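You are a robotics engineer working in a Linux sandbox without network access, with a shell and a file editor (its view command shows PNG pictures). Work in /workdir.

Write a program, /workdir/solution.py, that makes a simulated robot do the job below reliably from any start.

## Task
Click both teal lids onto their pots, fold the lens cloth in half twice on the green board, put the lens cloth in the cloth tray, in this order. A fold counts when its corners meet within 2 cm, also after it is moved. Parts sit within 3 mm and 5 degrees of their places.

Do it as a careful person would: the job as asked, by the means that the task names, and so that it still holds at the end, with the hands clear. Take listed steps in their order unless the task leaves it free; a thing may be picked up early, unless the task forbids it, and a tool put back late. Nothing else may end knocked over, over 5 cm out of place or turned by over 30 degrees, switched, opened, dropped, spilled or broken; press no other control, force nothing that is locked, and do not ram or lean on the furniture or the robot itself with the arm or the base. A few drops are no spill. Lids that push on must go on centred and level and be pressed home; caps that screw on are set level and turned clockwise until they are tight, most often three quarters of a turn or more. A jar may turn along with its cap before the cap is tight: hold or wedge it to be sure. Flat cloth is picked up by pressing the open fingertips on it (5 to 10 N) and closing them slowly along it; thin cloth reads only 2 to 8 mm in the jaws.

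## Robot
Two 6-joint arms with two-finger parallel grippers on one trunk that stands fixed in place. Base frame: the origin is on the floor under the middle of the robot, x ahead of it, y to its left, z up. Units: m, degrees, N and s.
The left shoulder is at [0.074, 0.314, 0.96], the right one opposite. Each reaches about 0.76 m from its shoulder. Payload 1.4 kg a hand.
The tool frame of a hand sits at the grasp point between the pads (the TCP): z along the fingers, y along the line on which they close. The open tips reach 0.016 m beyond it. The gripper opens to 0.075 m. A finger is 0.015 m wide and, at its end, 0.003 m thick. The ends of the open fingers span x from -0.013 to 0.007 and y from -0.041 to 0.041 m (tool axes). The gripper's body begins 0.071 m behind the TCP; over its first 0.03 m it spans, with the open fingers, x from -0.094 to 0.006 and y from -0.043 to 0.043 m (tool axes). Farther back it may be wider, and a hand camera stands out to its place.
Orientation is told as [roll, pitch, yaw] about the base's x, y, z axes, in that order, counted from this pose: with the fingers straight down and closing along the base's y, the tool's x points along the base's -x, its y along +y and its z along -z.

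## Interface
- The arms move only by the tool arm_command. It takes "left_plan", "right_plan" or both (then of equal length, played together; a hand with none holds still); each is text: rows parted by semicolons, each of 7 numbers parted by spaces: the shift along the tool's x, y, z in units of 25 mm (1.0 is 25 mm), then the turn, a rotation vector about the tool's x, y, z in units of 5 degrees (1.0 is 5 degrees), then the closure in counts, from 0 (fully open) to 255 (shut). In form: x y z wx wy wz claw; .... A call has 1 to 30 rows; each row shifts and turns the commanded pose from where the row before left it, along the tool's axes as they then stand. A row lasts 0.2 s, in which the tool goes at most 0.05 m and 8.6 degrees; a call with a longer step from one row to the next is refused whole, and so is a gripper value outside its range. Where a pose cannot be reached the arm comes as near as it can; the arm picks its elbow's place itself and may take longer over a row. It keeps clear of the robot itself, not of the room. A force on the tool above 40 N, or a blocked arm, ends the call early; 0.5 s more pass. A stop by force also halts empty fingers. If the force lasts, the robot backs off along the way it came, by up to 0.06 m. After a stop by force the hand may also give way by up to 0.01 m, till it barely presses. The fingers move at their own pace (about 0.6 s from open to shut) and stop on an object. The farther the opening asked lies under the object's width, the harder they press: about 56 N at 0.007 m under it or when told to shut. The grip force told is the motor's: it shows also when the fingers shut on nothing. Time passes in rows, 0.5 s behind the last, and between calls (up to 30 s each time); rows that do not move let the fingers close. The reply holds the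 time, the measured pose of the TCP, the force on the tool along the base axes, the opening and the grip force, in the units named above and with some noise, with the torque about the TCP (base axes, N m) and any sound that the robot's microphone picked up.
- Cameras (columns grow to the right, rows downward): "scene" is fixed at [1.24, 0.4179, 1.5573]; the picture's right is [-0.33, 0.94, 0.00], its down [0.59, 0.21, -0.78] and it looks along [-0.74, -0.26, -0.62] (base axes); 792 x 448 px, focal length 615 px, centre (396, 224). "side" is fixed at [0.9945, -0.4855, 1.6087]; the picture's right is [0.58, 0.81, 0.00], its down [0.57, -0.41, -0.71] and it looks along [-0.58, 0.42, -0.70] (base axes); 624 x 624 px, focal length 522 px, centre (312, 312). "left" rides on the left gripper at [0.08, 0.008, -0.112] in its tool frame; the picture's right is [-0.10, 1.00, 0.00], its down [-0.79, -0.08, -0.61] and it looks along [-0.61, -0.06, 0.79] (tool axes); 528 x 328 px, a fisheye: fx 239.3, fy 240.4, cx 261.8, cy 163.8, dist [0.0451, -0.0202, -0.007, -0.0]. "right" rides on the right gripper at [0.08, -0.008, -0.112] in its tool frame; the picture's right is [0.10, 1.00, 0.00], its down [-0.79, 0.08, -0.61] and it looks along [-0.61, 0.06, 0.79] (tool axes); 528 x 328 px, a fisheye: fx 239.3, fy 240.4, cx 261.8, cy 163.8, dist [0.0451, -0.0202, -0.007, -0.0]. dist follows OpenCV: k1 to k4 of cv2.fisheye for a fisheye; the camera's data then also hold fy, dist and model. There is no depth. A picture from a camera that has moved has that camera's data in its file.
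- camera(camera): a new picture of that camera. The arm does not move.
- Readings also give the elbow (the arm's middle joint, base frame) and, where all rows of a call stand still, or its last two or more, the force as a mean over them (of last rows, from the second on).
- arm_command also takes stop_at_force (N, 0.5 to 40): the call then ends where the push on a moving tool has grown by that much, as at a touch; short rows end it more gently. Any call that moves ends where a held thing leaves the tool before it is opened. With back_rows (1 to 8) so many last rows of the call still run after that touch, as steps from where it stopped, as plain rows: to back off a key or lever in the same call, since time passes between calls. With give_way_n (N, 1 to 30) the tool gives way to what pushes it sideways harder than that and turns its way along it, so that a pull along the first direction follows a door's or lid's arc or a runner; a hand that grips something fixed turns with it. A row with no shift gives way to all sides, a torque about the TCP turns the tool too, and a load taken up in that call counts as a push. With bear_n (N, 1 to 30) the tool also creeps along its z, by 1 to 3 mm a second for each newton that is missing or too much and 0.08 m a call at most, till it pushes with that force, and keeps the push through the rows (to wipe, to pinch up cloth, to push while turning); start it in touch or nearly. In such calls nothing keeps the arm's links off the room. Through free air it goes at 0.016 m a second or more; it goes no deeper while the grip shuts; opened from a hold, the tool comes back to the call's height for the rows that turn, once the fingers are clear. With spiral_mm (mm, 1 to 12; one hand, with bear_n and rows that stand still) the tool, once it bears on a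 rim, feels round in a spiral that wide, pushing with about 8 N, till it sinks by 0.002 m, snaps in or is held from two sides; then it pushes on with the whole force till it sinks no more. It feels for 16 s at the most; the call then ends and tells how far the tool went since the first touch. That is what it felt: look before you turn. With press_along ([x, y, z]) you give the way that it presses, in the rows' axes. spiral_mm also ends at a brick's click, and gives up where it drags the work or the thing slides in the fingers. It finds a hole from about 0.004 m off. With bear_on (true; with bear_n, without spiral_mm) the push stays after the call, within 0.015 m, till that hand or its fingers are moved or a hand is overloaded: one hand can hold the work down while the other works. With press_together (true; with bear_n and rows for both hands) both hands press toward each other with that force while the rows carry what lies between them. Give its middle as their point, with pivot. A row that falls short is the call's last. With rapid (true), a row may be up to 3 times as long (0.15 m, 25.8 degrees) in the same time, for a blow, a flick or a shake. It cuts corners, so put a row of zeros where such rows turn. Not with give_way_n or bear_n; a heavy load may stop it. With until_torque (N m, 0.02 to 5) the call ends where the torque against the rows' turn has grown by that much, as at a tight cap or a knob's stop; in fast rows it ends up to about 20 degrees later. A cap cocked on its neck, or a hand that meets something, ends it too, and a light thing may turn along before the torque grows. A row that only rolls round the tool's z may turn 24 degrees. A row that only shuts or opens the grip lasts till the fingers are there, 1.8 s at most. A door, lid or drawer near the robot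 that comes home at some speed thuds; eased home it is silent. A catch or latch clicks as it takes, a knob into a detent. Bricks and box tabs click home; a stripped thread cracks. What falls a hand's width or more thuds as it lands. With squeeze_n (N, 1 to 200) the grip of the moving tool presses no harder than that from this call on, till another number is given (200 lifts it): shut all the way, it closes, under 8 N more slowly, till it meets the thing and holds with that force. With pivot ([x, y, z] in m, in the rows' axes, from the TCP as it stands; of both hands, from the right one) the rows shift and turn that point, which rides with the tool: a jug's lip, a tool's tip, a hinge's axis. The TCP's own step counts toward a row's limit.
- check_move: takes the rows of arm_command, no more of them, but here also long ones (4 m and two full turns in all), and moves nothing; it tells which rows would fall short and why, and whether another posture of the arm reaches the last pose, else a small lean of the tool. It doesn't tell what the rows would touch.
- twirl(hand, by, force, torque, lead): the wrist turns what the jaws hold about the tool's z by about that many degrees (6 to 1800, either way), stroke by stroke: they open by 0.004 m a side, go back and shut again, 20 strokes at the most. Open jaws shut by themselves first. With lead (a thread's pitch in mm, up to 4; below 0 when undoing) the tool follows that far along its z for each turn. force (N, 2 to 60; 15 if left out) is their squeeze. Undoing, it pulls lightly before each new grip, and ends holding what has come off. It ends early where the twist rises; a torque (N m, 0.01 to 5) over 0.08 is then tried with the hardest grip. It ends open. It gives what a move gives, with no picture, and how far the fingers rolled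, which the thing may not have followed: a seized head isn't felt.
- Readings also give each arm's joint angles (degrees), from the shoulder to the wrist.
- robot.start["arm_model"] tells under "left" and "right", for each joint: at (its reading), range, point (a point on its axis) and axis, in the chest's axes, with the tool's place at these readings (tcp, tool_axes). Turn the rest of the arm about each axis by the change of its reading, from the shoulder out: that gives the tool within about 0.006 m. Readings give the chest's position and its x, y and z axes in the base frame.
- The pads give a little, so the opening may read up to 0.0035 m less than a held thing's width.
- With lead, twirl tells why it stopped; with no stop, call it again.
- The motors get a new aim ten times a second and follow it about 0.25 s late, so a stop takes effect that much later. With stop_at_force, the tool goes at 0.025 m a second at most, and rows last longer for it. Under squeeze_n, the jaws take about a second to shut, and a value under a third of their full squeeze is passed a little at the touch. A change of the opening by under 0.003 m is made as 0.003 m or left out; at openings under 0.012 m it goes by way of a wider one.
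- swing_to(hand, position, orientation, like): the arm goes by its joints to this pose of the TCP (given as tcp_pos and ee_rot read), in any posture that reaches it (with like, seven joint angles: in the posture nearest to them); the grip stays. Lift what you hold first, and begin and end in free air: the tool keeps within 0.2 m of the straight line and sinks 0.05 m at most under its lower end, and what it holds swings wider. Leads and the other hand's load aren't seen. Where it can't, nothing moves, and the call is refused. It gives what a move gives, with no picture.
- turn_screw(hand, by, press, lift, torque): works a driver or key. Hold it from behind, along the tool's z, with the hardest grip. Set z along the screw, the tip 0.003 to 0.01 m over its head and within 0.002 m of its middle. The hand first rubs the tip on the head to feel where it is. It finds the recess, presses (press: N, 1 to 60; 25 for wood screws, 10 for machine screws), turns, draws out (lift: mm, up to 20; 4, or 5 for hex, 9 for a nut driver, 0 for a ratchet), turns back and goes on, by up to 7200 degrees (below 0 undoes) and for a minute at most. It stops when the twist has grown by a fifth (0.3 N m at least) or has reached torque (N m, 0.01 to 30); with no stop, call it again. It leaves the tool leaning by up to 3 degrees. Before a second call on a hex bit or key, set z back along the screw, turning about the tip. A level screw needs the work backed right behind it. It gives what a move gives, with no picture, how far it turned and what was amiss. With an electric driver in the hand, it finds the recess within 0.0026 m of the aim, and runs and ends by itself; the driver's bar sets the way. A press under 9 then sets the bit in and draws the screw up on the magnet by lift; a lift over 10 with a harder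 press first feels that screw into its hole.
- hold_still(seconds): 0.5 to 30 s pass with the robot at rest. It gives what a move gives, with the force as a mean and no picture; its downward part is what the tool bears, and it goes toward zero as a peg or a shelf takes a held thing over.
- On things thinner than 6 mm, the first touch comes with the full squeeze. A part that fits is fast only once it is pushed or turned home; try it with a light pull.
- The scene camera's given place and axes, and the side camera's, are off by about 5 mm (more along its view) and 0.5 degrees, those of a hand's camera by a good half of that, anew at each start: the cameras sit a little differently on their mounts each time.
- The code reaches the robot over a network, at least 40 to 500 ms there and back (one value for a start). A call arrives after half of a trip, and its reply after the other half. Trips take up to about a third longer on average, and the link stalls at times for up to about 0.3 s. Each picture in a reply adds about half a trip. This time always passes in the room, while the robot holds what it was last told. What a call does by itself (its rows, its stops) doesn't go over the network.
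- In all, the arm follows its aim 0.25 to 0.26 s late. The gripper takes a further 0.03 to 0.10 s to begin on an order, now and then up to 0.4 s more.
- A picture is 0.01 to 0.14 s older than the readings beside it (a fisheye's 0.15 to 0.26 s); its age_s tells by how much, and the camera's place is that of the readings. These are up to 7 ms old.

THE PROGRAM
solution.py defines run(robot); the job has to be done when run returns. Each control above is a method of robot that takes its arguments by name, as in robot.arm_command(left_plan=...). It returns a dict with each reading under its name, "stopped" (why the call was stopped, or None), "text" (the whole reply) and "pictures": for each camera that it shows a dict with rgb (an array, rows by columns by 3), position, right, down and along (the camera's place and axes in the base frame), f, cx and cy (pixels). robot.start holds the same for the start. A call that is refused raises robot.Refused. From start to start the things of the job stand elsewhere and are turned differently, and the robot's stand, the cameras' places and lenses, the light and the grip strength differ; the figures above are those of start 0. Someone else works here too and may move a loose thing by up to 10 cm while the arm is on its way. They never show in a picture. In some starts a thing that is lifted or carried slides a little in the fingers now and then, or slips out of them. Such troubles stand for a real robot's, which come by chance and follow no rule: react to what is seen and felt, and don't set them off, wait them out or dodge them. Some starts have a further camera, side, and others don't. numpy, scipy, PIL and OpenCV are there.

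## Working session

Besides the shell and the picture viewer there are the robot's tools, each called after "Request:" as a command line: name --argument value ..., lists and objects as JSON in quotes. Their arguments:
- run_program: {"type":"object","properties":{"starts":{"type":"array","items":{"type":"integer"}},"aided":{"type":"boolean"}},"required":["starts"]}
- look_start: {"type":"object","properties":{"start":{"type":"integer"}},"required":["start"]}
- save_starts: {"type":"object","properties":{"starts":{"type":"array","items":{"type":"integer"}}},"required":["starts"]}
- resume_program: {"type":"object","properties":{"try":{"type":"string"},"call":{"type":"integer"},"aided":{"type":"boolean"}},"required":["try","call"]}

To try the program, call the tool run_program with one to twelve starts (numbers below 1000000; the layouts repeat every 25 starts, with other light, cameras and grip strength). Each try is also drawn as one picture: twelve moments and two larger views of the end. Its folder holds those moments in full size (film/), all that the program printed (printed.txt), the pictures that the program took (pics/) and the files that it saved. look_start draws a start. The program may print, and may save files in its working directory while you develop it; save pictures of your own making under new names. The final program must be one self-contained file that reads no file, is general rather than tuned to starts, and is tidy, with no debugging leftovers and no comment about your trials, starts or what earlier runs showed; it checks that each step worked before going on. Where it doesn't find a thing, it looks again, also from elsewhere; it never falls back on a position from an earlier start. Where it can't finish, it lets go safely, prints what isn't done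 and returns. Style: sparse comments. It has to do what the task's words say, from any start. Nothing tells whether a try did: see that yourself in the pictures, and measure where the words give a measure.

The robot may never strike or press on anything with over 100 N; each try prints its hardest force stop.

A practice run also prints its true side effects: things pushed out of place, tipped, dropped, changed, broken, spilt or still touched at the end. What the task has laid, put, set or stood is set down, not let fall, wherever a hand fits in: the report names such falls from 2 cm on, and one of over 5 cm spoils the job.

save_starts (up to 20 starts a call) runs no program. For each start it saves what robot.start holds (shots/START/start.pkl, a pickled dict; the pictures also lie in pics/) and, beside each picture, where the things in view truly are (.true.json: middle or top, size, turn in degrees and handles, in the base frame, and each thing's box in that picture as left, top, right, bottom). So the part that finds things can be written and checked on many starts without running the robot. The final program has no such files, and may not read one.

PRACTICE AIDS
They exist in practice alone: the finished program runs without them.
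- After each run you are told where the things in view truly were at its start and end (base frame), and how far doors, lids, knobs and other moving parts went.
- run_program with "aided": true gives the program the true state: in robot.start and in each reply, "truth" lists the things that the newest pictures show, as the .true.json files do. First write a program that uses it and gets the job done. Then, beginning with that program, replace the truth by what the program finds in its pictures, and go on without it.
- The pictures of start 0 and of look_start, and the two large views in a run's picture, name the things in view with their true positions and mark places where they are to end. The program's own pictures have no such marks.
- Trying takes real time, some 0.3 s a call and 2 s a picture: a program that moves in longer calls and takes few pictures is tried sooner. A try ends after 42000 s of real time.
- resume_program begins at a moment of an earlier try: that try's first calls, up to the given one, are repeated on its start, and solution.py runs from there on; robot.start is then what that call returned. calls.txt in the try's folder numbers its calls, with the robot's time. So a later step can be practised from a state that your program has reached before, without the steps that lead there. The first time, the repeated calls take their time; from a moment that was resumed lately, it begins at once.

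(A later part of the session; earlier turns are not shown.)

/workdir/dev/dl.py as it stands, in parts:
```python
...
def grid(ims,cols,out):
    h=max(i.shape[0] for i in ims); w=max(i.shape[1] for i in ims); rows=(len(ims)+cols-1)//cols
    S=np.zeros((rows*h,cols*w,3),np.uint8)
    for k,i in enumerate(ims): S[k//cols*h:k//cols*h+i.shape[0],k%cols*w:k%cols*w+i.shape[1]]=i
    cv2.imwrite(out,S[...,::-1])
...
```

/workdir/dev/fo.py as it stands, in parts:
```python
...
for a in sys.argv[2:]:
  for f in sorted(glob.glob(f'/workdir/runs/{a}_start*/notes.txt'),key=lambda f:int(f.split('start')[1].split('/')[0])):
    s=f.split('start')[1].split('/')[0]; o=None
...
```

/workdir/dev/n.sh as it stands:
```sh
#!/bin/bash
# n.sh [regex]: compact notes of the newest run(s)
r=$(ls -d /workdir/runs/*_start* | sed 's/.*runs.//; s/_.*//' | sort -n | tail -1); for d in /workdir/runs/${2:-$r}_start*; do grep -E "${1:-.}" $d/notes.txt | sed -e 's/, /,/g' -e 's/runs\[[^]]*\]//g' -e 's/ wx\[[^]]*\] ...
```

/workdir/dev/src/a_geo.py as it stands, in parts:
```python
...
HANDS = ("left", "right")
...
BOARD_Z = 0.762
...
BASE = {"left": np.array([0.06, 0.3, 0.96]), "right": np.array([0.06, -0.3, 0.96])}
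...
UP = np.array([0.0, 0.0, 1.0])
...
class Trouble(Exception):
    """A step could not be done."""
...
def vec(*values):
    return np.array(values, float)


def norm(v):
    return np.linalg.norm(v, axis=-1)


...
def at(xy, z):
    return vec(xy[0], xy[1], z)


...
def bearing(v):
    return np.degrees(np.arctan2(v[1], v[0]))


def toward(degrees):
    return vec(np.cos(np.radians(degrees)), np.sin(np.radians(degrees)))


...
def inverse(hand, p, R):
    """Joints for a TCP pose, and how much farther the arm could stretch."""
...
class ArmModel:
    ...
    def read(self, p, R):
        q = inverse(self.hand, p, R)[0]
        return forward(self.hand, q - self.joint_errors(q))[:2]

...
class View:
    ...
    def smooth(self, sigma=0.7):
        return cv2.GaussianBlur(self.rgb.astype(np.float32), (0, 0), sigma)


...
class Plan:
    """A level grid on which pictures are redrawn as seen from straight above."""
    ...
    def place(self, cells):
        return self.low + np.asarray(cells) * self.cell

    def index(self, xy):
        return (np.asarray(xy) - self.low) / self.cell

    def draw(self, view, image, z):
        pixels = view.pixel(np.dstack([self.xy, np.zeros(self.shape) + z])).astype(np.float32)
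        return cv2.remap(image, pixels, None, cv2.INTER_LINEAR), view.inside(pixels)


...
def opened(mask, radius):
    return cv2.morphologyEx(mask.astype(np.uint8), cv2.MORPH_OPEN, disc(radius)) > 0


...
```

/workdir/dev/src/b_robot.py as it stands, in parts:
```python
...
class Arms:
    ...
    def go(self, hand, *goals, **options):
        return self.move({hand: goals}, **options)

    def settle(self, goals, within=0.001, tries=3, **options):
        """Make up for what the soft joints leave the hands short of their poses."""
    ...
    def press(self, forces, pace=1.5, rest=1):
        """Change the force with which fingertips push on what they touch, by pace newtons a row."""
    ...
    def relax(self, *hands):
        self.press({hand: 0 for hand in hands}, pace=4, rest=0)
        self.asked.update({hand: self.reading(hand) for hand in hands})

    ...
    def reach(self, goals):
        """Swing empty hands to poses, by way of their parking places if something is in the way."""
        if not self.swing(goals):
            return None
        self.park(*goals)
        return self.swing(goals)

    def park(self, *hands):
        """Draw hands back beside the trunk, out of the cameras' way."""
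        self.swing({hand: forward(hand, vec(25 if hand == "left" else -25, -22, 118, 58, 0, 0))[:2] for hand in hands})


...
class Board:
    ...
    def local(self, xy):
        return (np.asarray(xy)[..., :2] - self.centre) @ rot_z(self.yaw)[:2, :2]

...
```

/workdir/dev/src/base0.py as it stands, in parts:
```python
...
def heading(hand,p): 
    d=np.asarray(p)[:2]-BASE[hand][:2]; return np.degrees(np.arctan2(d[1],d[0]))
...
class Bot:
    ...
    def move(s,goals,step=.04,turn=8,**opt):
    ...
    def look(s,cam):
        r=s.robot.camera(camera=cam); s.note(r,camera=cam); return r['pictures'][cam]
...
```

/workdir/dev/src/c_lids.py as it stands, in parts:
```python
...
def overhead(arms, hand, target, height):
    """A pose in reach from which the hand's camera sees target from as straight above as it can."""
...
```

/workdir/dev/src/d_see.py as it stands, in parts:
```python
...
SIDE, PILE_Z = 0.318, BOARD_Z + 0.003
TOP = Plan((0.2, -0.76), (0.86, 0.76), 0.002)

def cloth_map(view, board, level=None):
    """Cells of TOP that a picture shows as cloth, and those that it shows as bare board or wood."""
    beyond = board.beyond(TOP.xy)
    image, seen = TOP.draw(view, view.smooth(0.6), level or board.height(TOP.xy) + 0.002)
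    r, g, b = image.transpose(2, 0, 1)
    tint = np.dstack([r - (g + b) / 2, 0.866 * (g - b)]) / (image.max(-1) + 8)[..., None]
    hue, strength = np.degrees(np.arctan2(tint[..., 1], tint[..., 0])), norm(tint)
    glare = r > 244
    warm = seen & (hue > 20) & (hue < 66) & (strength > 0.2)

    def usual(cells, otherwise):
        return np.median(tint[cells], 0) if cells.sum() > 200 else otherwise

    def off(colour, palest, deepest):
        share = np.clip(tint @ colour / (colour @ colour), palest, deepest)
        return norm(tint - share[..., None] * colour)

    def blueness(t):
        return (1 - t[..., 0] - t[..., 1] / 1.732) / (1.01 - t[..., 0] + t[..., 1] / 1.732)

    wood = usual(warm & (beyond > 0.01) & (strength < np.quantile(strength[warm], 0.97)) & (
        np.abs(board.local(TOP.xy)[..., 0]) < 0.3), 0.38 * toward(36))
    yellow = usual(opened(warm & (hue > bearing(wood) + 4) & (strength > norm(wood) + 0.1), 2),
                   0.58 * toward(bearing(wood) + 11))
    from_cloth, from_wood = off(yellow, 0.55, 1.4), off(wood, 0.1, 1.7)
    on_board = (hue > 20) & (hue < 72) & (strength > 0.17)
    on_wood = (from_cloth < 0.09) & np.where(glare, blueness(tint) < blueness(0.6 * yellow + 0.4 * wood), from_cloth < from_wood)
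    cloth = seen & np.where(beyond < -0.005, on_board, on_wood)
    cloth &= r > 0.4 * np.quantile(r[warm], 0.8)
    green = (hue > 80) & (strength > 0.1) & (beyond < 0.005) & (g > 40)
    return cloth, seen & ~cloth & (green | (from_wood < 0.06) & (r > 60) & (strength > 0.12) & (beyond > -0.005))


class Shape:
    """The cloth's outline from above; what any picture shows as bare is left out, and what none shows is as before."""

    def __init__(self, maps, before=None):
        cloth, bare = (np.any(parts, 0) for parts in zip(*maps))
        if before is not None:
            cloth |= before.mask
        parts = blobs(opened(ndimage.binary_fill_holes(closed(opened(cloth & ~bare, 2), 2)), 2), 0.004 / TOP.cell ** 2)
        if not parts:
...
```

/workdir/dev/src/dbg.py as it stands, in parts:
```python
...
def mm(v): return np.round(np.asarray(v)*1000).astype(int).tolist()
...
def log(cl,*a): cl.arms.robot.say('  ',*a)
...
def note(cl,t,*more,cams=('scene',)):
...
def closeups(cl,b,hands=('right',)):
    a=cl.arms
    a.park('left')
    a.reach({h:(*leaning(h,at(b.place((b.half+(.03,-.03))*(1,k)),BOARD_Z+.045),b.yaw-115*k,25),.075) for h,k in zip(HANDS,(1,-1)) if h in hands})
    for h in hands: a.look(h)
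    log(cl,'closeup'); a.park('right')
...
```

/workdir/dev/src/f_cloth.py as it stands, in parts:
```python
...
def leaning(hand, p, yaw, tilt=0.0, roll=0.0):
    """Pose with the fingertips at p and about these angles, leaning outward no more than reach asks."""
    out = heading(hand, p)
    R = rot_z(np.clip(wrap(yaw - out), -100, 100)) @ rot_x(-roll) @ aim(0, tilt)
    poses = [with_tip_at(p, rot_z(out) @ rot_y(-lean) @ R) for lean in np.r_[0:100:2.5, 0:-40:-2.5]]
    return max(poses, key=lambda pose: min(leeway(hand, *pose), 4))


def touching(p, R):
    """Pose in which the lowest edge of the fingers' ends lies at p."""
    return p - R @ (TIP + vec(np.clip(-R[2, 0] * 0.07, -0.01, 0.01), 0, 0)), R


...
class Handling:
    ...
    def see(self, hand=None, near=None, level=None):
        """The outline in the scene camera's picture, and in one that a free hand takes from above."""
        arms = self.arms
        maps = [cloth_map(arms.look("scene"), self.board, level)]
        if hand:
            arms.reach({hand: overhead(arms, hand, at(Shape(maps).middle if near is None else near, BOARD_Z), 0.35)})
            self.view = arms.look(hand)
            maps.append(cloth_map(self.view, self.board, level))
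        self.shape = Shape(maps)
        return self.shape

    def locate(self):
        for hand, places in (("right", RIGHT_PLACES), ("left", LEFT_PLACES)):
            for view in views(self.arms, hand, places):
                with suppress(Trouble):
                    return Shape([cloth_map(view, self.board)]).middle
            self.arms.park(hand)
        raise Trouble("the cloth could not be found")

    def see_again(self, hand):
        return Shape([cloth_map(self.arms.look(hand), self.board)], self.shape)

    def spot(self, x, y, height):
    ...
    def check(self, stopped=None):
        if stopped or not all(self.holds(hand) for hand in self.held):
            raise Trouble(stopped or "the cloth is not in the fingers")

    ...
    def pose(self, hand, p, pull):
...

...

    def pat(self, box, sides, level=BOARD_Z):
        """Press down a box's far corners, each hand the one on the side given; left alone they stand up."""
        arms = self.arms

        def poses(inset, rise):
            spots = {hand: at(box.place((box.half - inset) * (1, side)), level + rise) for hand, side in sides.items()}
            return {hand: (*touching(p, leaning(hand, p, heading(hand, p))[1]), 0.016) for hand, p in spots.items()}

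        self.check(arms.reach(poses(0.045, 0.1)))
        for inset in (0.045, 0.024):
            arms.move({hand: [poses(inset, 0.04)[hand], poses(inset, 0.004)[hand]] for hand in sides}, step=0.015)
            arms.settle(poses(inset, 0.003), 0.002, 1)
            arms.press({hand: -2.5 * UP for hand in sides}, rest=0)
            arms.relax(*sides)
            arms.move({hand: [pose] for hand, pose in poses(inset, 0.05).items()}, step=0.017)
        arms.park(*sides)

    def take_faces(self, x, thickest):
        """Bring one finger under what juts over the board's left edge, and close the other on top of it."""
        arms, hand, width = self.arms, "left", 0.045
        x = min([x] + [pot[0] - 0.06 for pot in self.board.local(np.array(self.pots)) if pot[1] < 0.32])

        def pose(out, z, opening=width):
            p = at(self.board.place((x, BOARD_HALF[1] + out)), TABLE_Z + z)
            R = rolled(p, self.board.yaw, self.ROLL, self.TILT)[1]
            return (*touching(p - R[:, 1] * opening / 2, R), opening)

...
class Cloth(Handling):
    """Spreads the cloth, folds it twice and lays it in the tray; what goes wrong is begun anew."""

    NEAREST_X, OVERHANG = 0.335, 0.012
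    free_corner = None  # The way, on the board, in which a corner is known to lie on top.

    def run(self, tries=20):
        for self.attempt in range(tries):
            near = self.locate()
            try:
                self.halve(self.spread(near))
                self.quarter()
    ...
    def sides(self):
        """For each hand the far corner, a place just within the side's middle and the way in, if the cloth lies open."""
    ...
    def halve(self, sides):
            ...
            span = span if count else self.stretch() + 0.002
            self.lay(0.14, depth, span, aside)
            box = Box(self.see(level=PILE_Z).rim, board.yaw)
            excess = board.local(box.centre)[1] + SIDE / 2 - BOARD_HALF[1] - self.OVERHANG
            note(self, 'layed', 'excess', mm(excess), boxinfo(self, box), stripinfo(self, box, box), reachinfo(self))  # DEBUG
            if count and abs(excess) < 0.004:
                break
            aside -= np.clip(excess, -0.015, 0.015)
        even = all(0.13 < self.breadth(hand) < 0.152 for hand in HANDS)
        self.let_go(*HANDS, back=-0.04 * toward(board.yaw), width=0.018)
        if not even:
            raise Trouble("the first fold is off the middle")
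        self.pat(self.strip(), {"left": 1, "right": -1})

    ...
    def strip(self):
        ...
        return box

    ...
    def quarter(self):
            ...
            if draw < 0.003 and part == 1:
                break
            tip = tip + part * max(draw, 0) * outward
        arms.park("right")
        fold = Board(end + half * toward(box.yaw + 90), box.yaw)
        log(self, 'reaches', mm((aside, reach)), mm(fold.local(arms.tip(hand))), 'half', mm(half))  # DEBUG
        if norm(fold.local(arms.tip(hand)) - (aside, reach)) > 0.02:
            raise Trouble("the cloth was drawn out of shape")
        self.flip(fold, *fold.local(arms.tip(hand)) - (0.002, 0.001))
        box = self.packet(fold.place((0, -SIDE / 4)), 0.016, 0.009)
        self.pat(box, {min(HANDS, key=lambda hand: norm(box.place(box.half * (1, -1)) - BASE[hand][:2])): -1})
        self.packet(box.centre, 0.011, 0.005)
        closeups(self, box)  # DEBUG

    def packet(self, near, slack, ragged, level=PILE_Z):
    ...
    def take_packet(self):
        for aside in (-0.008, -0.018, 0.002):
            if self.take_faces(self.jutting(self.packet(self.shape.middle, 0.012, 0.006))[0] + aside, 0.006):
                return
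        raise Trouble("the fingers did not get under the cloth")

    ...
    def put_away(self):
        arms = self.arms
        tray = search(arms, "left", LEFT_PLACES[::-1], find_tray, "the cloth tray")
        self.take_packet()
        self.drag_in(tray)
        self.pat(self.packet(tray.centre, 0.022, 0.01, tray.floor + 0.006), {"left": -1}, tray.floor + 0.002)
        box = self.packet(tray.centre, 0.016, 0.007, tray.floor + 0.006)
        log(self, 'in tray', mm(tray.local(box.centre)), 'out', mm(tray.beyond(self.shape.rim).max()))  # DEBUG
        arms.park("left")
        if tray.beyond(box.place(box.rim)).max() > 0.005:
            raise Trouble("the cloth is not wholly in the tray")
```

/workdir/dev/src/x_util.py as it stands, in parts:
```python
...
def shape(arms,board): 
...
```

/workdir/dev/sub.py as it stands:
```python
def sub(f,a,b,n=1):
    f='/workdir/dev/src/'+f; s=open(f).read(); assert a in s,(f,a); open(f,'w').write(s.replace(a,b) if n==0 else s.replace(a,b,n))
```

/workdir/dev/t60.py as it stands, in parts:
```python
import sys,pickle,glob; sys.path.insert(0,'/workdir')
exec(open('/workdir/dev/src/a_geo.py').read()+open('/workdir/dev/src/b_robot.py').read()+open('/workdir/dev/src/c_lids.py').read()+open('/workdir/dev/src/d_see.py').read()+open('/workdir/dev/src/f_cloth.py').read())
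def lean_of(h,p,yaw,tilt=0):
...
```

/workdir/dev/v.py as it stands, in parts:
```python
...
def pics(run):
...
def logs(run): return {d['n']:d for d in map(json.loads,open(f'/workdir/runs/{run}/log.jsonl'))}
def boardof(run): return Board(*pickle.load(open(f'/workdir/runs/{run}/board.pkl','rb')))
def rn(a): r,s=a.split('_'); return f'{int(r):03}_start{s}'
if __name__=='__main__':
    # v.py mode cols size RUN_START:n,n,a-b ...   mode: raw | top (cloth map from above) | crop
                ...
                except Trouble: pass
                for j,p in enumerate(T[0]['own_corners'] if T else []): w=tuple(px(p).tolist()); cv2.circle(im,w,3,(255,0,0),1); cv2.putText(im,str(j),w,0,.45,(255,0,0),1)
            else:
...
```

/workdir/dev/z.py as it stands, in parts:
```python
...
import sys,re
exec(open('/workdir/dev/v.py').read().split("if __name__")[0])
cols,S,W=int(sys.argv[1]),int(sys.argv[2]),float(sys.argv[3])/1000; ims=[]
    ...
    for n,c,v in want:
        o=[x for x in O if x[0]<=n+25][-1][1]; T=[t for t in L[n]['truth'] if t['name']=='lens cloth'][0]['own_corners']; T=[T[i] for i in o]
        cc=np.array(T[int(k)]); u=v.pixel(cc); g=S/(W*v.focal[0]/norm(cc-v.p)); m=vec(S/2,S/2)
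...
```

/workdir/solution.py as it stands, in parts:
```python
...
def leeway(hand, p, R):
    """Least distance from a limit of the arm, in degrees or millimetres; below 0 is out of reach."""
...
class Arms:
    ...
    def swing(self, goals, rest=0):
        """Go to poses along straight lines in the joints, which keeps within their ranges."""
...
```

View /workdir/dev/s1.png

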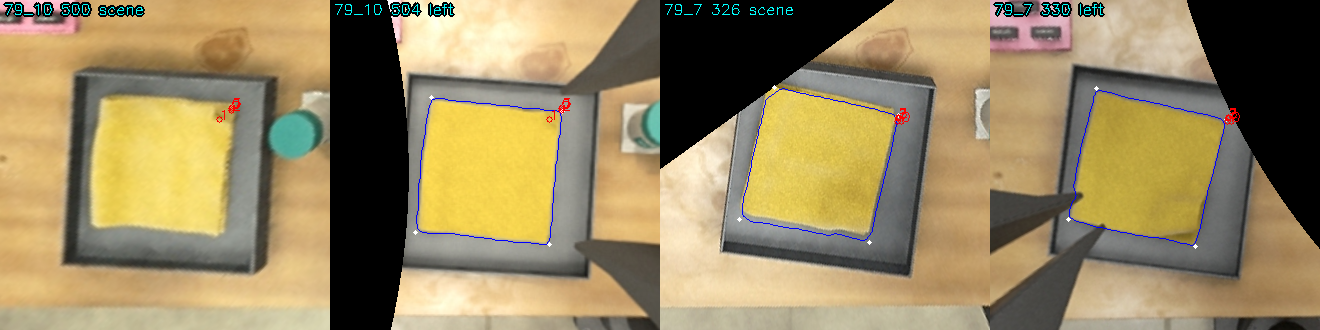

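Request:
resume_program --try "179_start5" --call 377 --aided true

```text
start 5: the program ran to its end; ended at 645 s after 49 calls; force stops 0; side effects: none; picture: runs/180_start5/film.png
truly, at the start (base frame, m): lens pad holder middle [0.48, 0.22, 0.774], turned -97.0 degrees; teal lid middle [0.392, 0.256, 0.756], turned -82.0 degrees; teal lid middle [0.376, 0.174, 0.756], turned -92.0 degrees; lens cloth middle [0.427, -0.42, 0.769], its own corners [[0.541, -0.418, 0.751], [0.458, -0.487, 0.752], [0.46, -0.465, 0.792], [0.368, -0.289, 0.751]], 26% lying open; green board top [0.454, -0.082, 0.762], turned -85.0 degrees; cloth tray top [0.419, 0.457, 0.754], turned -72.0 degrees; green board middle [0.454, -0.082, 0.756], turned -85.0 degrees; cloth tray middle [0.419, 0.457, 0.76], turned -72.0 degrees; memory chip middle [0.604, 0.594, 0.757], turned -90.0 degrees; relay middle [0.599, -0.396, 0.765], turned -82.0 degrees; microchip middle [0.604, 0.646, 0.757], turned -90.0 degrees
truly, at the end (base frame, m): lens pad holder middle [0.48, 0.22, 0.774], turned -97.0 degrees; teal lid middle [0.485, 0.26, 0.797], turned -80.0 degrees; teal lid middle [0.475, 0.181, 0.797], turned -87.0 degrees; lens cloth middle [0.412, 0.005, 0.768], its own corners [[0.476, -0.037, 0.763], [0.516, -0.038, 0.773], [0.513, -0.048, 0.763], [0.483, -0.034, 0.763]], 30% lying open; green board top [0.454, -0.082, 0.762], turned -85.0 degrees; cloth tray top [0.419, 0.457, 0.754], turned -72.0 degrees; cloth tray middle [0.419, 0.457, 0.76], turned -72.0 degrees; antistatic bag middle [0.33, -0.66, 0.761], turned -100.0 degrees; relay middle [0.599, -0.396, 0.765], turned -82.0 degrees; antistatic bag middle [0.5, -0.635, 0.77], turned -78.0 degrees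; terminal block middle [0.607, -0.438, 0.76], turned -82.0 degrees; capacitor middle [0.614, -0.479, 0.77], turned -82.0 degrees; open parts tray middle [0.625, -0.435, 0.767], turned -82.0 degrees; relay middle [0.635, -0.391, 0.765], turned -82.0 degrees; terminal block middle [0.639, -0.433, 0.76], turned -82.0 degrees; green board middle [0.454, -0.082, 0.756], turned -85.0 degrees
```

```bash
cd /workdir/dev; C=200 ./n.sh '.'
```

```text
[7] hang before GAP 24 rel[[0,-6,-4],[-10,13,3],[3,-6,4],[7,-2,-2]] open 0.26 top 15
[13] right z 5
[19] hang stroke0.006 [-2,-1,5] [-2,1,8] GAP 22 rel[[0,-5,-4],[-10,12,2],[3,-5,4],[7,-2,-2]] open 0.26 top 15
[25] hang stroke0.004 [0,-1,3] [-3,2,4] GAP 17 rel[[-8,-1,-1],[0,8,1],[8,-8,1],[0,2,-1]] open 0.28 top 17
[31] hang stroke0.002 [1,-1,1] [-6,3,1] GAP 42 rel[[-21,4,-3],[20,0,8],[15,-10,-3],[-14,6,-3]] open 0.29 top 28
[37] hang pat0.022 z5 GAP 41 rel[[-21,4,-3],[19,0,8],[15,-10,-3],[-14,6,-3]] open 0.3 top 27
[43] hang pat0.011 z6 GAP 41 rel[[-21,4,-3],[19,0,8],[15,-10,-3],[-14,6,-3]] open 0.3 top 27
[48] closeup
```

```bash
cd /workdir/dev; sed -i 's/o=\[x for x in O if x\[0\]<=n+25\]\[-1\]\[1\]/o=([(0,[0,1,2,3])]+[x for x in O if x[0]<=n+25])[-1][1]/' z.py; python3 z.py 5 300 110 176_0:249r,430r:3 176_2:286r:3 176_3:496r:3 176_4:419r:3 176_15:453r:3 176_16:246r:3 178_16:32r:3 176_17:367r:3 176_18:274r:3 176_21:315r:3 179_10:467r:3 179_14:296r:3 179_6:460r:3 179_7:272r:3
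```

```text
(no output)
```

View /workdir/dev/s1.png

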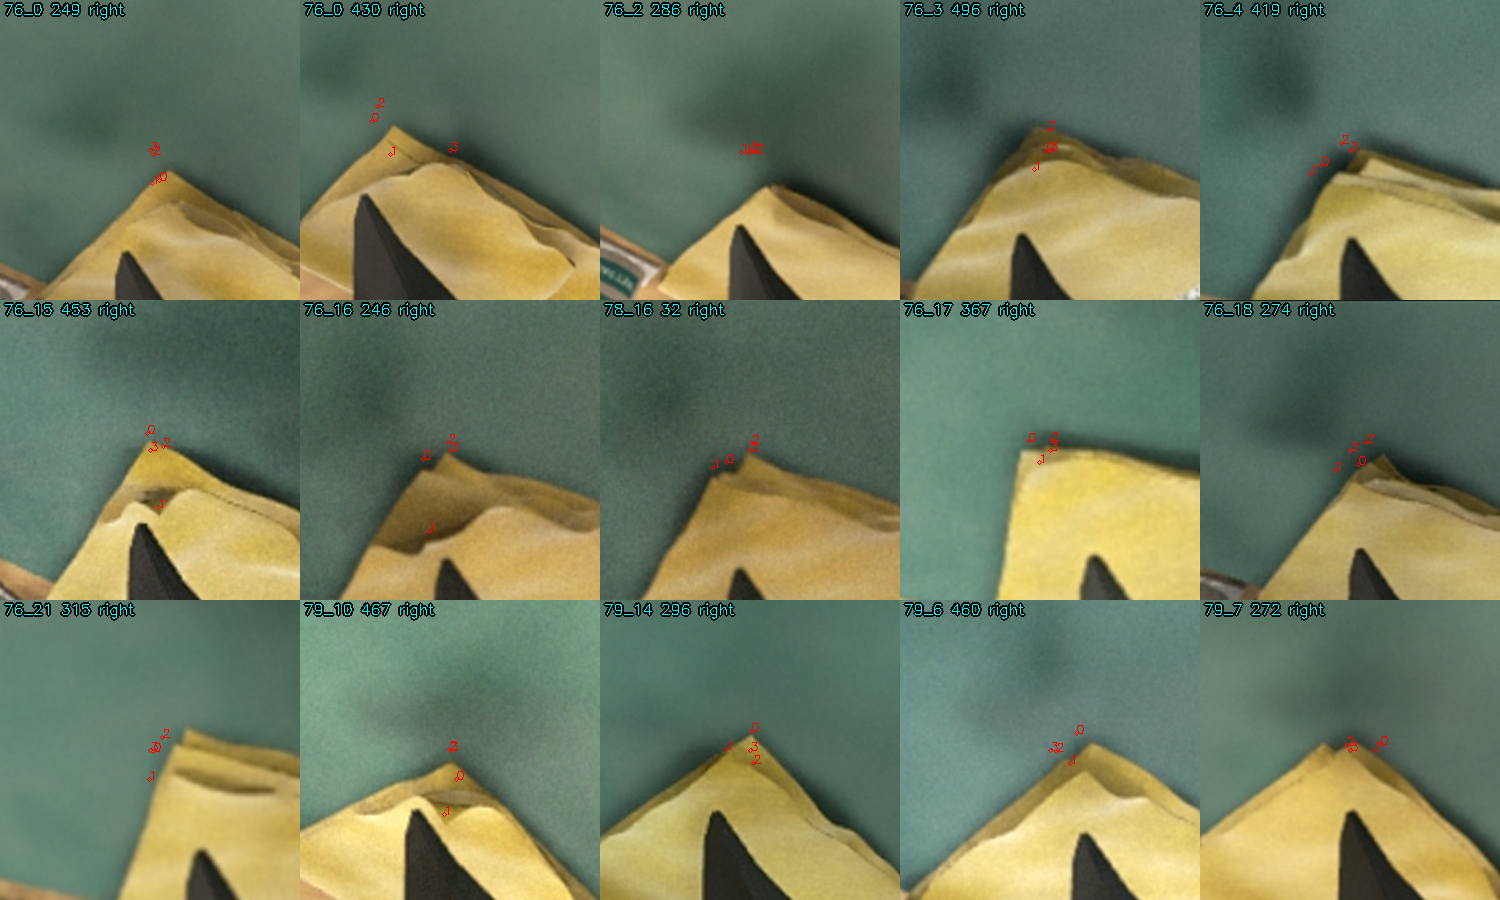

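```bash
cd /workdir/dev; grep -n "class Plan" -A22 src/a_geo.py; grep -n "def smooth" -A4 src/a_geo.py;  grep -n "def hues" -A6 src/a_geo.py; cat >> src/d_see.py <<'E'


def corner_steps(view, corner, level, inward):
    """How sharply the shade changes at each 2 mm along the way in from a corner of the folded cloth."""
    plan = Plan(corner - 0.07, corner + 0.07, 0.0007)
    image, seen = plan.draw(view, view.smooth(0.8), level)
    r, g, b = image.transpose(2, 0, 1)
    cloth = opened(ndimage.binary_fill_holes(seen & (r > g) & (g > b + 0.12 * r) & (r > 50)), 2)
    way, aside = Board(corner, inward).local(plan.xy).transpose(2, 0, 1)
    near = cloth & (np.hypot(way, aside) < 0.035)
    if not near.any():
        raise Trouble("the cloth is not where it was")
    tip = near & (way < way[near].min() + 0.006)
    way, aside = way - way[tip].min(), aside - aside[tip].mean()
    steps = np.hypot(*np.gradient(np.log(r + g + 10), 1000 * plan.cell))
    steps *= ndimage.binary_erosion(cloth, iterations=5) & (np.abs(aside) < 0.009)
    return np.array([steps[np.abs(way - d) < 0.001].max(initial=0) for d in np.arange(0.001, 0.05, 0.002)])
E
cat > cs.py <<'E'
import sys,re,glob
exec(open('/workdir/dev/v.py').read().split("if __name__")[0])
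print(' '*22,*['%2d'%d for d in range(9,50,2)])
for a in sys.argv[1:]:
  for f in sorted(glob.glob(f'/workdir/runs/{a}_start*/notes.txt')):
    run=f.split('/')[3]; ns=[int(x) for x in re.findall(r'\[(\d+)\] t\d+ +closeup',open(f).read())]
    if not ns: continue
    L=logs(run); P=pics(run); B=boardof(run)
    for n in ns:
        n,c,v=[p for p in P if p[0]<=n][-1]; T=np.array([t for t in L[n]['truth'] if t['name']=='lens cloth'][0]['own_corners']); G=norm(T[:,None]-T[None]).max()
        if G>.06: continue
        try: s=corner_steps(v,T[:,:2].mean(0),T[:,2].min()+.002,B.yaw+135)
        except Trouble: continue
        print('%-14s G%2d z%2d'%(f"{run.replace('start','')}:{n}{c[0]}",G*1000,np.ptp(T[:,2])*1000),*['%2d'%(x*100) for x in s[4:]])
E
python3 cs.py 176 177 178 179 180
```

```text
272:class Plan:
273-    """A level grid on which pictures are redrawn as seen from straight above."""
274-
275-    def __init__(self, low, high, cell):
276-        self.low, self.cell = np.asarray(low, float), cell
277-        self.shape = tuple(np.ceil((np.asarray(high) - self.low) / cell).astype(int)[::-1])
278-        self.xy = self.place(np.indices(self.shape)[::-1].transpose(1, 2, 0))
279-
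280-    def place(self, cells):
281-        return self.low + np.asarray(cells) * self.cell
282-
283-    def index(self, xy):
284-        return (np.asarray(xy) - self.low) / self.cell
285-
286-    def draw(self, view, image, z):
287-        pixels = view.pixel(np.dstack([self.xy, np.zeros(self.shape) + z])).astype(np.float32)
288-        return cv2.remap(image, pixels, None, cv2.INTER_LINEAR), view.inside(pixels)
289-
290-
291-def blobs(mask, least):
292-    """Connected parts of a mask with at least so many cells, the largest first."""
293-    count, labels, stats, _ = cv2.connectedComponentsWithStats(mask.astype(np.uint8))
294-    order = sorted(range(1, count), key=lambda k: -stats[k, 4])
262:    def smooth(self, sigma=0.7):
263-        return cv2.GaussianBlur(self.rgb.astype(np.float32), (0, 0), sigma)
264-
265-
266-def hues(image):
266:def hues(image):
267-    """Log ratios of green to red and of blue to green."""
268-    logs = np.log(np.asarray(image, np.float32) + 6)
269-    return logs[..., 1] - logs[..., 0], logs[..., 2] - logs[..., 1]
270-
271-
272-class Plan:
                        9 11 13 15 17 19 21 23 25 27 29 31 33 35 37 39 41 43 45 47 49
176_0:249r     G11 z10  4  4  4  4  7  8  8 10 10 12 13 14 15 16 11  3  2  2  2  1  2
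176_0:430r     G33 z18  4  4  5  5  7  7  7 18 19 21 29 28 15  8  1  1  1  1  1  1  1
176_15:249r    G22 z20 12 12  9  7  9 13 15 13 10 24 21 21 22 22 18 17 18 18 19 20 19
176_15:453r    G26 z22  2  2  2  2  2  3  6 13 15 26 28 27 24 21 19 18  9  1  1  1  2
176_16:246r    G32 z25 16  7  4  3  4  4  3  4  4  4  4  4  4  6 17 21 22 23 26 24 23
176_17:367r    G14 z14  9  7  2  0  0  1  1  1  0  0  1  1  0  0  1  0  0  0  0  0  0
176_18:274r    G15 z13 10 20 25 20  6  9 11 14 16 13  4  1  1  1  2  2  2  1  0  1  1
176_2:286r     G11 z 8 18 17 14 15 14 17 16  7  6  5  4  3  2  2  1  1  1  1  1  1  1
176_21:315r    G17 z 7  8  9  8  7  7  7  6  6  9 12 13 12 13 13 14 15 15  9  2  1  1
176_3:496r     G15 z12 15 16 15 12 20 21 17 12  2  2  2  2  2  2  2  2  2  2  2  2  1
176_4:419r     G20 z 8 32 36 27  9  6  6  7  5  6  5  8  8  7  6  5  2  1  1  1  1  1
177_16:27r     G29 z 3 13 13  3  3  2  2  2  2  3  2  1  2  2  2  1  1  2  2  2  2  1
178_16:32r     G15 z 4 16  9  5  5  6  8 10 10 10  7  2  1  2  2  2  1  2  1  1  1  1
179_10:467r    G24 z15  4  5  5  6  6  7  8 13 25 25 21 20 18 13 10 19 21 22 21 18 17
179_14:296r    G16 z 2  4  4  9 11 12 12  9  2  1  1  1  1  1  1  1  2 21 26  1  2  6
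179_6:460r     G13 z 8  5  4 10 15 16 14 15 15 16 17 17 13  3  1  2  1  1  1  1  1  5
179_7:272r     G13 z 4 10 13 16 18 16  6  2  1  1  1  1  1  1  1  8 28 10 12 19 28 26
180_5:48r      G41 z10  4  4  4  4  4  5  5  2  2  2  3  3  2  2  2  2  2  2  2  2  2
```

```bash
cd /workdir/dev; cat > /tmp/t.py <<'E'
import sys
exec(open('/workdir/dev/v.py').read().split("if __name__")[0])
import inspect
src=open('/workdir/dev/src/d_see.py').read(); src=src[src.index('def cloth_map'):src.index('class Shape')].replace('    green =','    global G; G=dict(locals())\n    green =')
exec(src)
for a,n in(('179_10',500),('179_10',383-4),('179_7',326),('179_6',496),('179_14',330),('176_24',244)):
    run=rn(a); B=boardof(run); n,c,v=[p for p in pics(run) if p[0]<=n and p[1]=='scene'][-1]; T=[t for t in logs(run)[n]['truth'] if t['name']=='lens cloth'][0]
    cl,bare=cloth_map(v,B); m=norm(TOP.xy-T['centre'][:2])<.05; t=np.median(G['tint'][m],0); w=G['warm']&(G['beyond']>.01)
    f=lambda t:f'{bearing(t):.0f}/{norm(t):.2f}'
    print(a,'wood',f(G['wood']),np.median(G['image'][w],0).round(),'yellow',f(G['yellow']),'true',f(t),np.median(G['image'][m],0).round(),'cloth',cl[m].mean().round(2),'bare',bare[m].mean().round(2))
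E
python3 /tmp/t.py
```

```text
179_10 wood 38/0.37 [218. 181. 119.] yellow 50/0.51 true 50/0.49 [246. 221. 112.] cloth 1.0 bare 0.0
179_10 wood 38/0.37 [220. 183. 121.] yellow 49/0.56 true 50/0.56 [231. 203.  84.] cloth 1.0 bare 0.0
179_7 wood 37/0.34 [204. 173. 119.] yellow 50/0.55 true 50/0.55 [223. 197.  84.] cloth 1.0 bare 0.0
179_6 wood 35/0.31 [187. 158. 115.] yellow 48/0.44 true 48/0.42 [201. 180. 105.] cloth 1.0 bare 0.0
179_14 wood 38/0.34 [186. 155. 106.] yellow 50/0.47 true 51/0.43 [209. 191. 107.] cloth 1.0 bare 0.0
176_24 wood 35/0.36 [187. 152. 107.] yellow 49/0.52 true 49/0.52 [201. 176.  82.] cloth 1.0 bare 0.0
```

```bash
cd /workdir/dev; cat > /tmp/t.py <<'E'
import sys
exec(open('/workdir/dev/v.py').read().split("if __name__")[0])
run=rn('179_10'); B=boardof(run); ims=[]
for n,c,v in [p for p in pics(run) if 500<=p[0]<=504]:
    cl,bare=cloth_map(v,B,.76); im=TOP.draw(v,v.smooth(),.76)[0].astype(np.uint8); ims.append(im.copy().transpose(1,0,2)[::-1,::-1].copy()); im[cl]=(255,0,0); im[bare]=(0,0,255); ims.append(im.transpose(1,0,2)[::-1,::-1].copy())
grid(ims,2,'/workdir/dev/s1.png')
E
python3 /tmp/t.py
```

```text
(no output)
```

View /workdir/dev/s1.png

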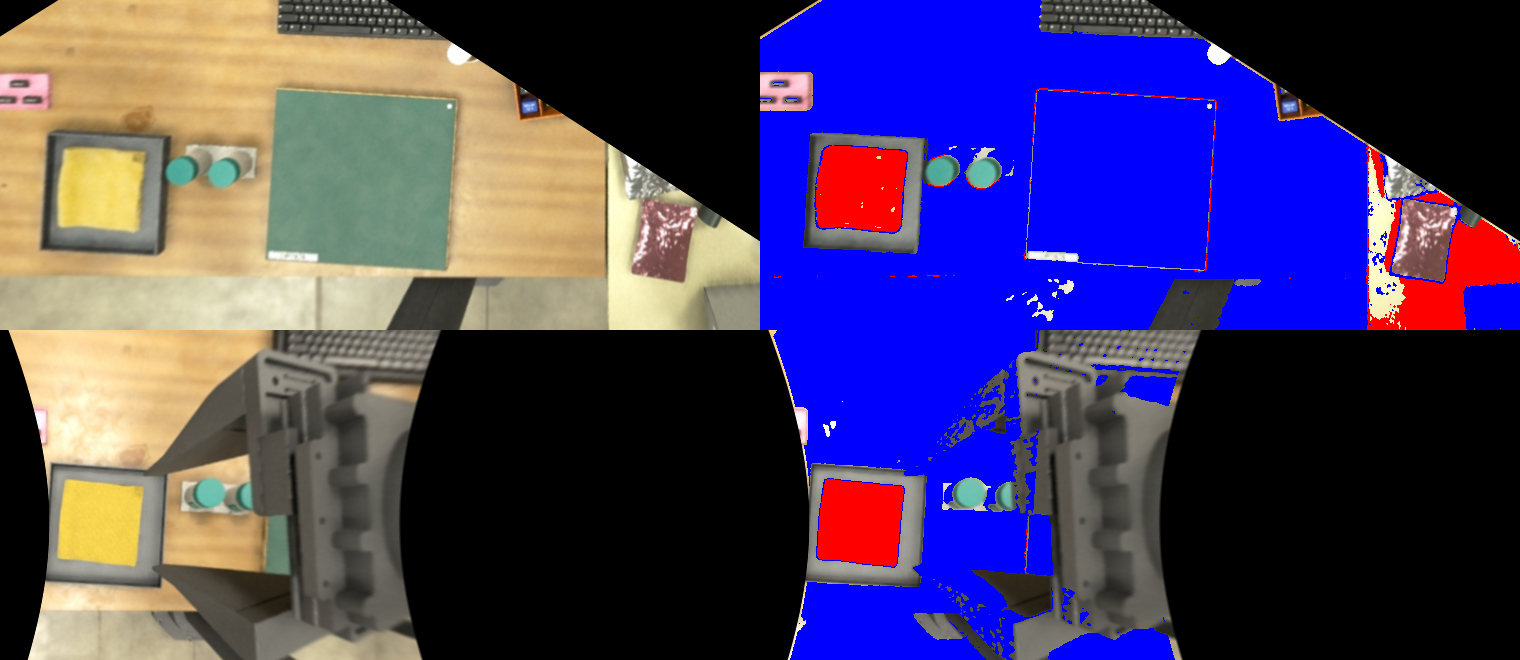

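```bash
cd /workdir/dev; cp src/d_see.py src/d_old5.py; cat > /tmp/e.py <<'E'
from sub import sub
f='d_see.py'
sub(f,'''    cloth &= r > 0.4 * np.quantile(r[warm], 0.8)
''','''    light = r / np.quantile(r[warm], 0.8)
    # Pale yellow counts as cloth only beside full yellow.
    sure = opened(cloth & (light > 0.4) & ((strength > 0.78 * norm(yellow)) | (beyond < -0.005)), 2)
    cloth &= (light > 0.4) & (ndimage.distance_transform_edt(~sure) * TOP.cell < 0.04)
''')
sub(f,'(from_wood < 0.06) & (r > 60) &','(from_wood < 0.06) & (light > 0.55) &')
sub(f,'''    warm = seen & (hue > 20) & (hue < 66) & (strength > 0.2)
''','''    warm = seen & (hue > 20) & (hue < 66) & (strength > 0.2)
    if not warm.any():
        return warm, warm
''')
f='f_cloth.py'
sub(f,"{hand: overhead(arms, hand, at(Shape(maps).middle if near is None else near, BOARD_Z), 0.35)})","{hand: (*overhead(arms, hand, at(near, BOARD_Z), 0.35), 0.06)})")
sub(f,"""        if hand:
            arms.reach(""","""        if hand:
            near = Shape(maps).middle if near is None else near
            arms.reach(""")
s=open('src/'+f).read(); a=s.index('    def pat('); b=s.index('    def take_faces')
s=s[:a]+'''    def pat(self, box, sides, insets, level=BOARD_Z):
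        """Press down a box's far corners, each hand the one on the side given; left alone they stand up."""
        arms = self.arms

        def poses(inset, rise):
            spots = {hand: at(box.place((box.half - inset) * (1, side)), level + rise) for hand, side in sides.items()}
            return {hand: (*touching(p, leaning(hand, p, heading(hand, p))[1]), 0.014) for hand, p in spots.items()}

        self.check(arms.reach(poses(insets[0], 0.1)))
        for inset in insets:
            arms.move({hand: [poses(inset, 0.04)[hand], poses(inset, 0.004)[hand]] for hand in sides}, step=0.015, rest=1)
            arms.settle(poses(inset, 0.002), 0.001, 1)
            arms.press({hand: -3 * UP for hand in sides})
            log(self, 'pat', [mm(arms.pose(h)[0] - poses(inset, 0)[h][0]) for h in sides])  # DEBUG
            arms.relax(*sides)
            arms.move({hand: [pose] for hand, pose in poses(inset, 0.05).items()}, step=0.017)
        arms.park(*sides)

    def gapes(self, hand, box, level):
        """Look closely into the four stacked corners, for one that stands up or lies short of the others."""
        corner = box.place(box.half * (1, -1))
        beside = at(corner + 0.04 * toward(box.yaw + 45), level + 0.05)
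        self.check(self.arms.reach({hand: (*leaning(hand, beside + 0.08 * UP, box.yaw + 110, 25), 0.012)}))
        self.arms.go(hand, leaning(hand, beside, box.yaw + 110, 25))
        step = corner_steps(self.arms.look(hand), corner, level, box.yaw + 135)[16:].max()
        log(self, 'closeup', round(step, 2))  # DEBUG
        self.arms.go(hand, leaning(hand, beside + 0.08 * UP, box.yaw + 110, 25))
        self.arms.park(hand)
        return step > 0.15

'''+s[b:]
open('src/'+f,'w').write(s)
sub(f,'0.13 < self.breadth','0.136 < self.breadth')
sub(f,'self.pat(self.strip(), {"left": 1, "right": -1})','self.pat(self.strip(), {"left": 1, "right": -1}, (vec(0.04, 0.04), vec(0.018, 0.024)))')
sub(f,'- (0.002, 0.001))','- (0, 0.001))')
sub(f,'''        self.pat(box, {min(HANDS, key=lambda hand: norm(box.place(box.half * (1, -1)) - BASE[hand][:2])): -1})
        self.packet(box.centre, 0.011, 0.005)
        closeups(self, box)  # DEBUG
''','''        arms.park(hand)
        self.pat(box, {"left" if box.place(box.half * (1, -1))[1] > 0 else "right": -1}, self.PATS)
        if self.gapes("right", box, PILE_Z):
            note(self, 'quarter', 'gapes')  # DEBUG
            raise Trouble("the corners do not meet")
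''')
sub(f,'NEAREST_X, OVERHANG = 0.335, 0.012','NEAREST_X, OVERHANG, PATS = 0.335, 0.012, (0.038, 0.024, 0.013)')
sub(f,'''        self.pat(self.packet(tray.centre, 0.022, 0.01, tray.floor + 0.006), {"left": -1}, tray.floor + 0.002)
        box = self.packet(tray.centre, 0.016, 0.007, tray.floor + 0.006)
''','''        box = self.packet(tray.centre, 0.016, 0.007, tray.floor + 0.006)
''')
sub(f,'''            raise Trouble("the cloth is not wholly in the tray")''','''            raise Trouble("the cloth is not wholly in the tray")
        if self.gapes("left", box, tray.floor + 0.003):
            self.pat(box, {"left": -1}, self.PATS, tray.floor)
            if self.gapes("left", box, tray.floor + 0.003):
                raise Trouble("the corners came apart")''')
sub(f,'self.packet(self.shape.middle, 0.012, 0.006)','self.packet(self.shape.middle, 0.011, 0.0055)')
E
PYTHONPATH=. python3 /tmp/e.py; cat > /tmp/t.py <<'E'
import sys,glob
exec(open('/workdir/dev/v.py').read().split("if __name__")[0])
src=open('/workdir/dev/src/d_old5.py').read(); exec(src[src.index('def cloth_map'):src.index('class Shape')].replace('cloth_map','old_map'))
from multiprocessing import Pool
def job(run):
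    B=boardof(run); L=logs(run); out=[]; k=0
    for n,c,v in pics(run)[::2]:
        T=[t for t in L[n]['truth'] if t['name']=='lens cloth']
        if not T or (c!='scene' and v.p[2]<1.05): continue
        r=[]; k+=1
        for f in(old_map,cloth_map):
            try: S=Shape([f(v,B)]); r.append((round(S.area*1e4),round(norm(S.middle-T[0]['centre'][:2])*100)))
            except Exception: r.append((0,0))
        if abs(r[0][0]-r[1][0])>4 or r[1][1]>22: out.append((n,c[0],*r))
    return run,k,out
for x in Pool(4).map(job,[f.split('/')[-1] for f in glob.glob('/workdir/runs/17[69]_start*')]):
    if x[2]: print(*x)
E
time python3 /tmp/t.py
```

```text
176_start19 23 [(201, 's', (583, 35), (583, 35)), (231, 's', (152, 37), (152, 37))]
176_start24 20 [(399, 's', (217, 28), (154, 34)), (428, 's', (389, 33), (266, 42))]
176_start18 20 [(128, 's', (582, 35), (406, 28))]
176_start15 34 [(114, 's', (454, 26), (454, 26)), (142, 's', (243, 27), (242, 27)), (304, 's', (425, 20), (416, 19))]
179_start10 26 [(505, 's', (284, 120), (273, 1))]
176_start17 24 [(240, 's', (868, 20), (821, 19))]
real	0m54.950s
user	1m40.571s
sys	0m7.570s
```

```bash
cd /workdir/dev; ./x 'ld=Lids(arms,board); ld.run(); cl.pots=ld.pressed; arms.robot.say("lids",arms.robot.lids()); LIMIT=arms.robot.t+800; guarded(cl.run)'; python3 und.py; cat > dry.py <<'E'
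import pickle,sys
from unittest.mock import MagicMock
exec(open('/workdir/dev/v.py').read().split("if __name__")[0]); P=pics(rn('179_7')); B=boardof(rn('179_7'))
g={}; exec(open('/workdir/solution.py').read(),g); g['note']=lambda *a,**k:print(a[1:]); g['log']=lambda cl,*a:print(a)
a=MagicMock(); a.reach.return_value=a.go.return_value=a.swing.return_value=None; a.pose.return_value=(np.zeros(3),np.eye(3))
cl=g['Cloth'](a,B,[vec(.59,.2),vec(.59,.12)]); pic=lambda n:[p for p in P if p[0]<=n][-1][2]
box=g['Box'](g['Shape']([g['cloth_map'](pic(268),B)]).rim,B.yaw); a.look.return_value=pic(272)
cl.pat(box,{'left':1,'right':-1},(vec(.04,.04),vec(.018,.024))); cl.pat(box,{'left':-1},cl.PATS); print(cl.gapes('right',box,.765))
for h,c in(('right',(.54,.08)),('right',(.57,-.17)),('right',(.45,-.11)),('left',(.6,.33)),('left',(.48,.31)),('left',(.58,.48))):
    p,R=g['leaning'](h,at(vec(*c)+.03,.815),110,25); cam=p+R@vec(.08,0,-.112); print(h,c,(cam-at(c,.765)).round(3),round(leeway(h,p,R),1))
E
python3 dry.py
```

```text
built
undefined set() unused ['closeups', 'corners_now', 'reheld']
('pat', [[-515, -9, -779], [-514, 71, -779]])
('pat', [[-537, -24, -779], [-535, 88, -779]])
('pat', [[-511, 74, -779]])
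('pat', [[-524, 88, -779]])
('pat', [[-534, 99, -779]])
('closeup', np.float32(0.33))
True
right (0.54, 0.08) [ 0.047 -0.113  0.099] 8.4
right (0.57, -0.17) [ 0.054 -0.098  0.13 ] 4.8
right (0.45, -0.11) [ 0.074 -0.092  0.131] 22.1
left (0.6, 0.33) [ 0.037 -0.097  0.134] 4.3
left (0.48, 0.31) [-0.02  -0.102  0.107] 4.2
left (0.58, 0.48) [ 0.048 -0.101  0.125] 7.9
```

```bash
cd /workdir/dev; cat >> dry.py <<'E'
for c in((.48,.31),(.5,.4),(.53,.33),(.6,.33),(.62,.3)):
  for rel,t in((100,25),(90,25),(95,15),(100,10),(80,20)):
    h='left'; b=at(vec(*c)+.03,.807); p,R=g['leaning'](h,b,heading(h,b)+rel,t); cam=p+R@vec(.08,0,-.112); print(c,rel,t,(cam-at(c,.757)).round(3),inverse(h,p,R)[0].round())
E
python3 dry.py | tail -25; grep -n "RANGE\|LIMITS" src/a_geo.py | head -3
```

```text
(0.48, 0.31) 100 25 [-0.02  -0.102  0.107] [  -3.   33.  145.  -53.   31. -106.]
(0.48, 0.31) 90 25 [ 0.041 -0.099  0.131] [  0.  48.  73.  62.  25. -96.]
(0.48, 0.31) 95 15 [ 0.05  -0.082  0.152] [  4.  47.  73.  61.  15. -96.]
(0.48, 0.31) 100 10 [ 0.057 -0.07   0.162] [  6.  46.  74.  61.  10. -99.]
(0.48, 0.31) 80 20 [ 0.02  -0.091  0.142] [  2.  45.  78.  55.  20. -83.]
(0.5, 0.4) 100 25 [ 0.086 -0.087  0.131] [  11.   62.   46.   78.   24. -106.]
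(0.5, 0.4) 90 25 [ 0.064 -0.095  0.131] [ 11.  58.  55.  70.  25. -95.]
(0.5, 0.4) 95 15 [ 0.07  -0.076  0.152] [ 15.  57.  55.  69.  15. -96.]
(0.5, 0.4) 100 10 [ 0.075 -0.064  0.162] [ 16.  56.  57.  69.  10. -99.]
(0.5, 0.4) 80 20 [ 0.042 -0.091  0.142] [ 13.  54.  61.  62.  20. -82.]
(0.53, 0.33) 100 25 [-0.002 -0.102  0.119] [   1.   33.  123.  -19.   29. -106.]
(0.53, 0.33) 90 25 [ 0.042 -0.099  0.131] [  2.  59.  52.  69.  25. -95.]
(0.53, 0.33) 95 15 [ 0.049 -0.081  0.152] [  6.  58.  52.  68.  15. -96.]
(0.53, 0.33) 100 10 [ 0.06  -0.07   0.162] [  8.  62.  46.  74.  10. -99.]
(0.53, 0.33) 80 20 [ 0.023 -0.092  0.142] [  4.  59.  52.  67.  20. -82.]
(0.6, 0.33) 100 25 [ 0.037 -0.097  0.134] [   2.   61.   50.   55.   26. -106.]
(0.6, 0.33) 90 25 [ 0.019 -0.101  0.127] [  2.  61.  51.  53.  26. -95.]
(0.6, 0.33) 95 15 [ 0.021 -0.084  0.15 ] [  5.  60.  53.  52.  15. -96.]
(0.6, 0.33) 100 10 [ 0.029 -0.073  0.163] [  7.  63.  46.  58.  10. -99.]
(0.6, 0.33) 80 20 [-0.001 -0.094  0.133] [  3.  60.  51.  51.  20. -82.]
(0.62, 0.3) 100 25 [ 0.026 -0.098  0.133] [  -1.   64.   46.   54.   26. -106.]
(0.62, 0.3) 90 25 [ 0.009 -0.101  0.126] [ -1.  63.  47.  52.  26. -95.]
(0.62, 0.3) 95 15 [ 0.01  -0.084  0.149] [  2.  62.  48.  51.  15. -96.]
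(0.62, 0.3) 100 10 [ 0.014 -0.073  0.161] [  4.  62.  50.  50.  10. -99.]
(0.62, 0.3) 80 20 [-0.012 -0.092  0.131] [  0.  63.  47.  50.  21. -82.]
```

```bash
cd /workdir/dev; cat > /tmp/e.py <<'E'
from sub import sub
f='f_cloth.py'
s=open('src/'+f).read(); a=s.index('        corner = box.place(box.half * (1, -1))'); b=s.index('        return step > 0.15')
s=s[:a]+'''        arms, corner = self.arms, box.place(box.half * (1, -1))
        beside = corner + 0.04 * toward(box.yaw + 45)
        high, low = (leaning(hand, at(beside, BOARD_Z + rise), min(box.yaw + 110, heading(hand, beside) + 95), 20)
                     for rise in (0.12, 0.04))
        self.check(arms.reach({hand: (*high, 0.012)}) or arms.go(hand, low, step=0.02))
        step = corner_steps(arms.look(hand), corner, level, box.yaw + 135)[16:].max()
        log(self, 'closeup', round(step, 2))  # DEBUG
        arms.go(hand, high)
        arms.park(hand)
'''+s[b:]
open('src/'+f,'w').write(s)
E
PYTHONPATH=. python3 /tmp/e.py; ./x 'ld=Lids(arms,board); ld.run(); cl.pots=ld.pressed; arms.robot.say("lids",arms.robot.lids()); LIMIT=arms.robot.t+800; guarded(cl.run)'; python3 und.py; python3 dry.py | sed -n 6,7p
```

```text
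built
undefined set() unused ['closeups', 'corners_now', 'reheld']
('closeup', np.float32(0.33))
True
```

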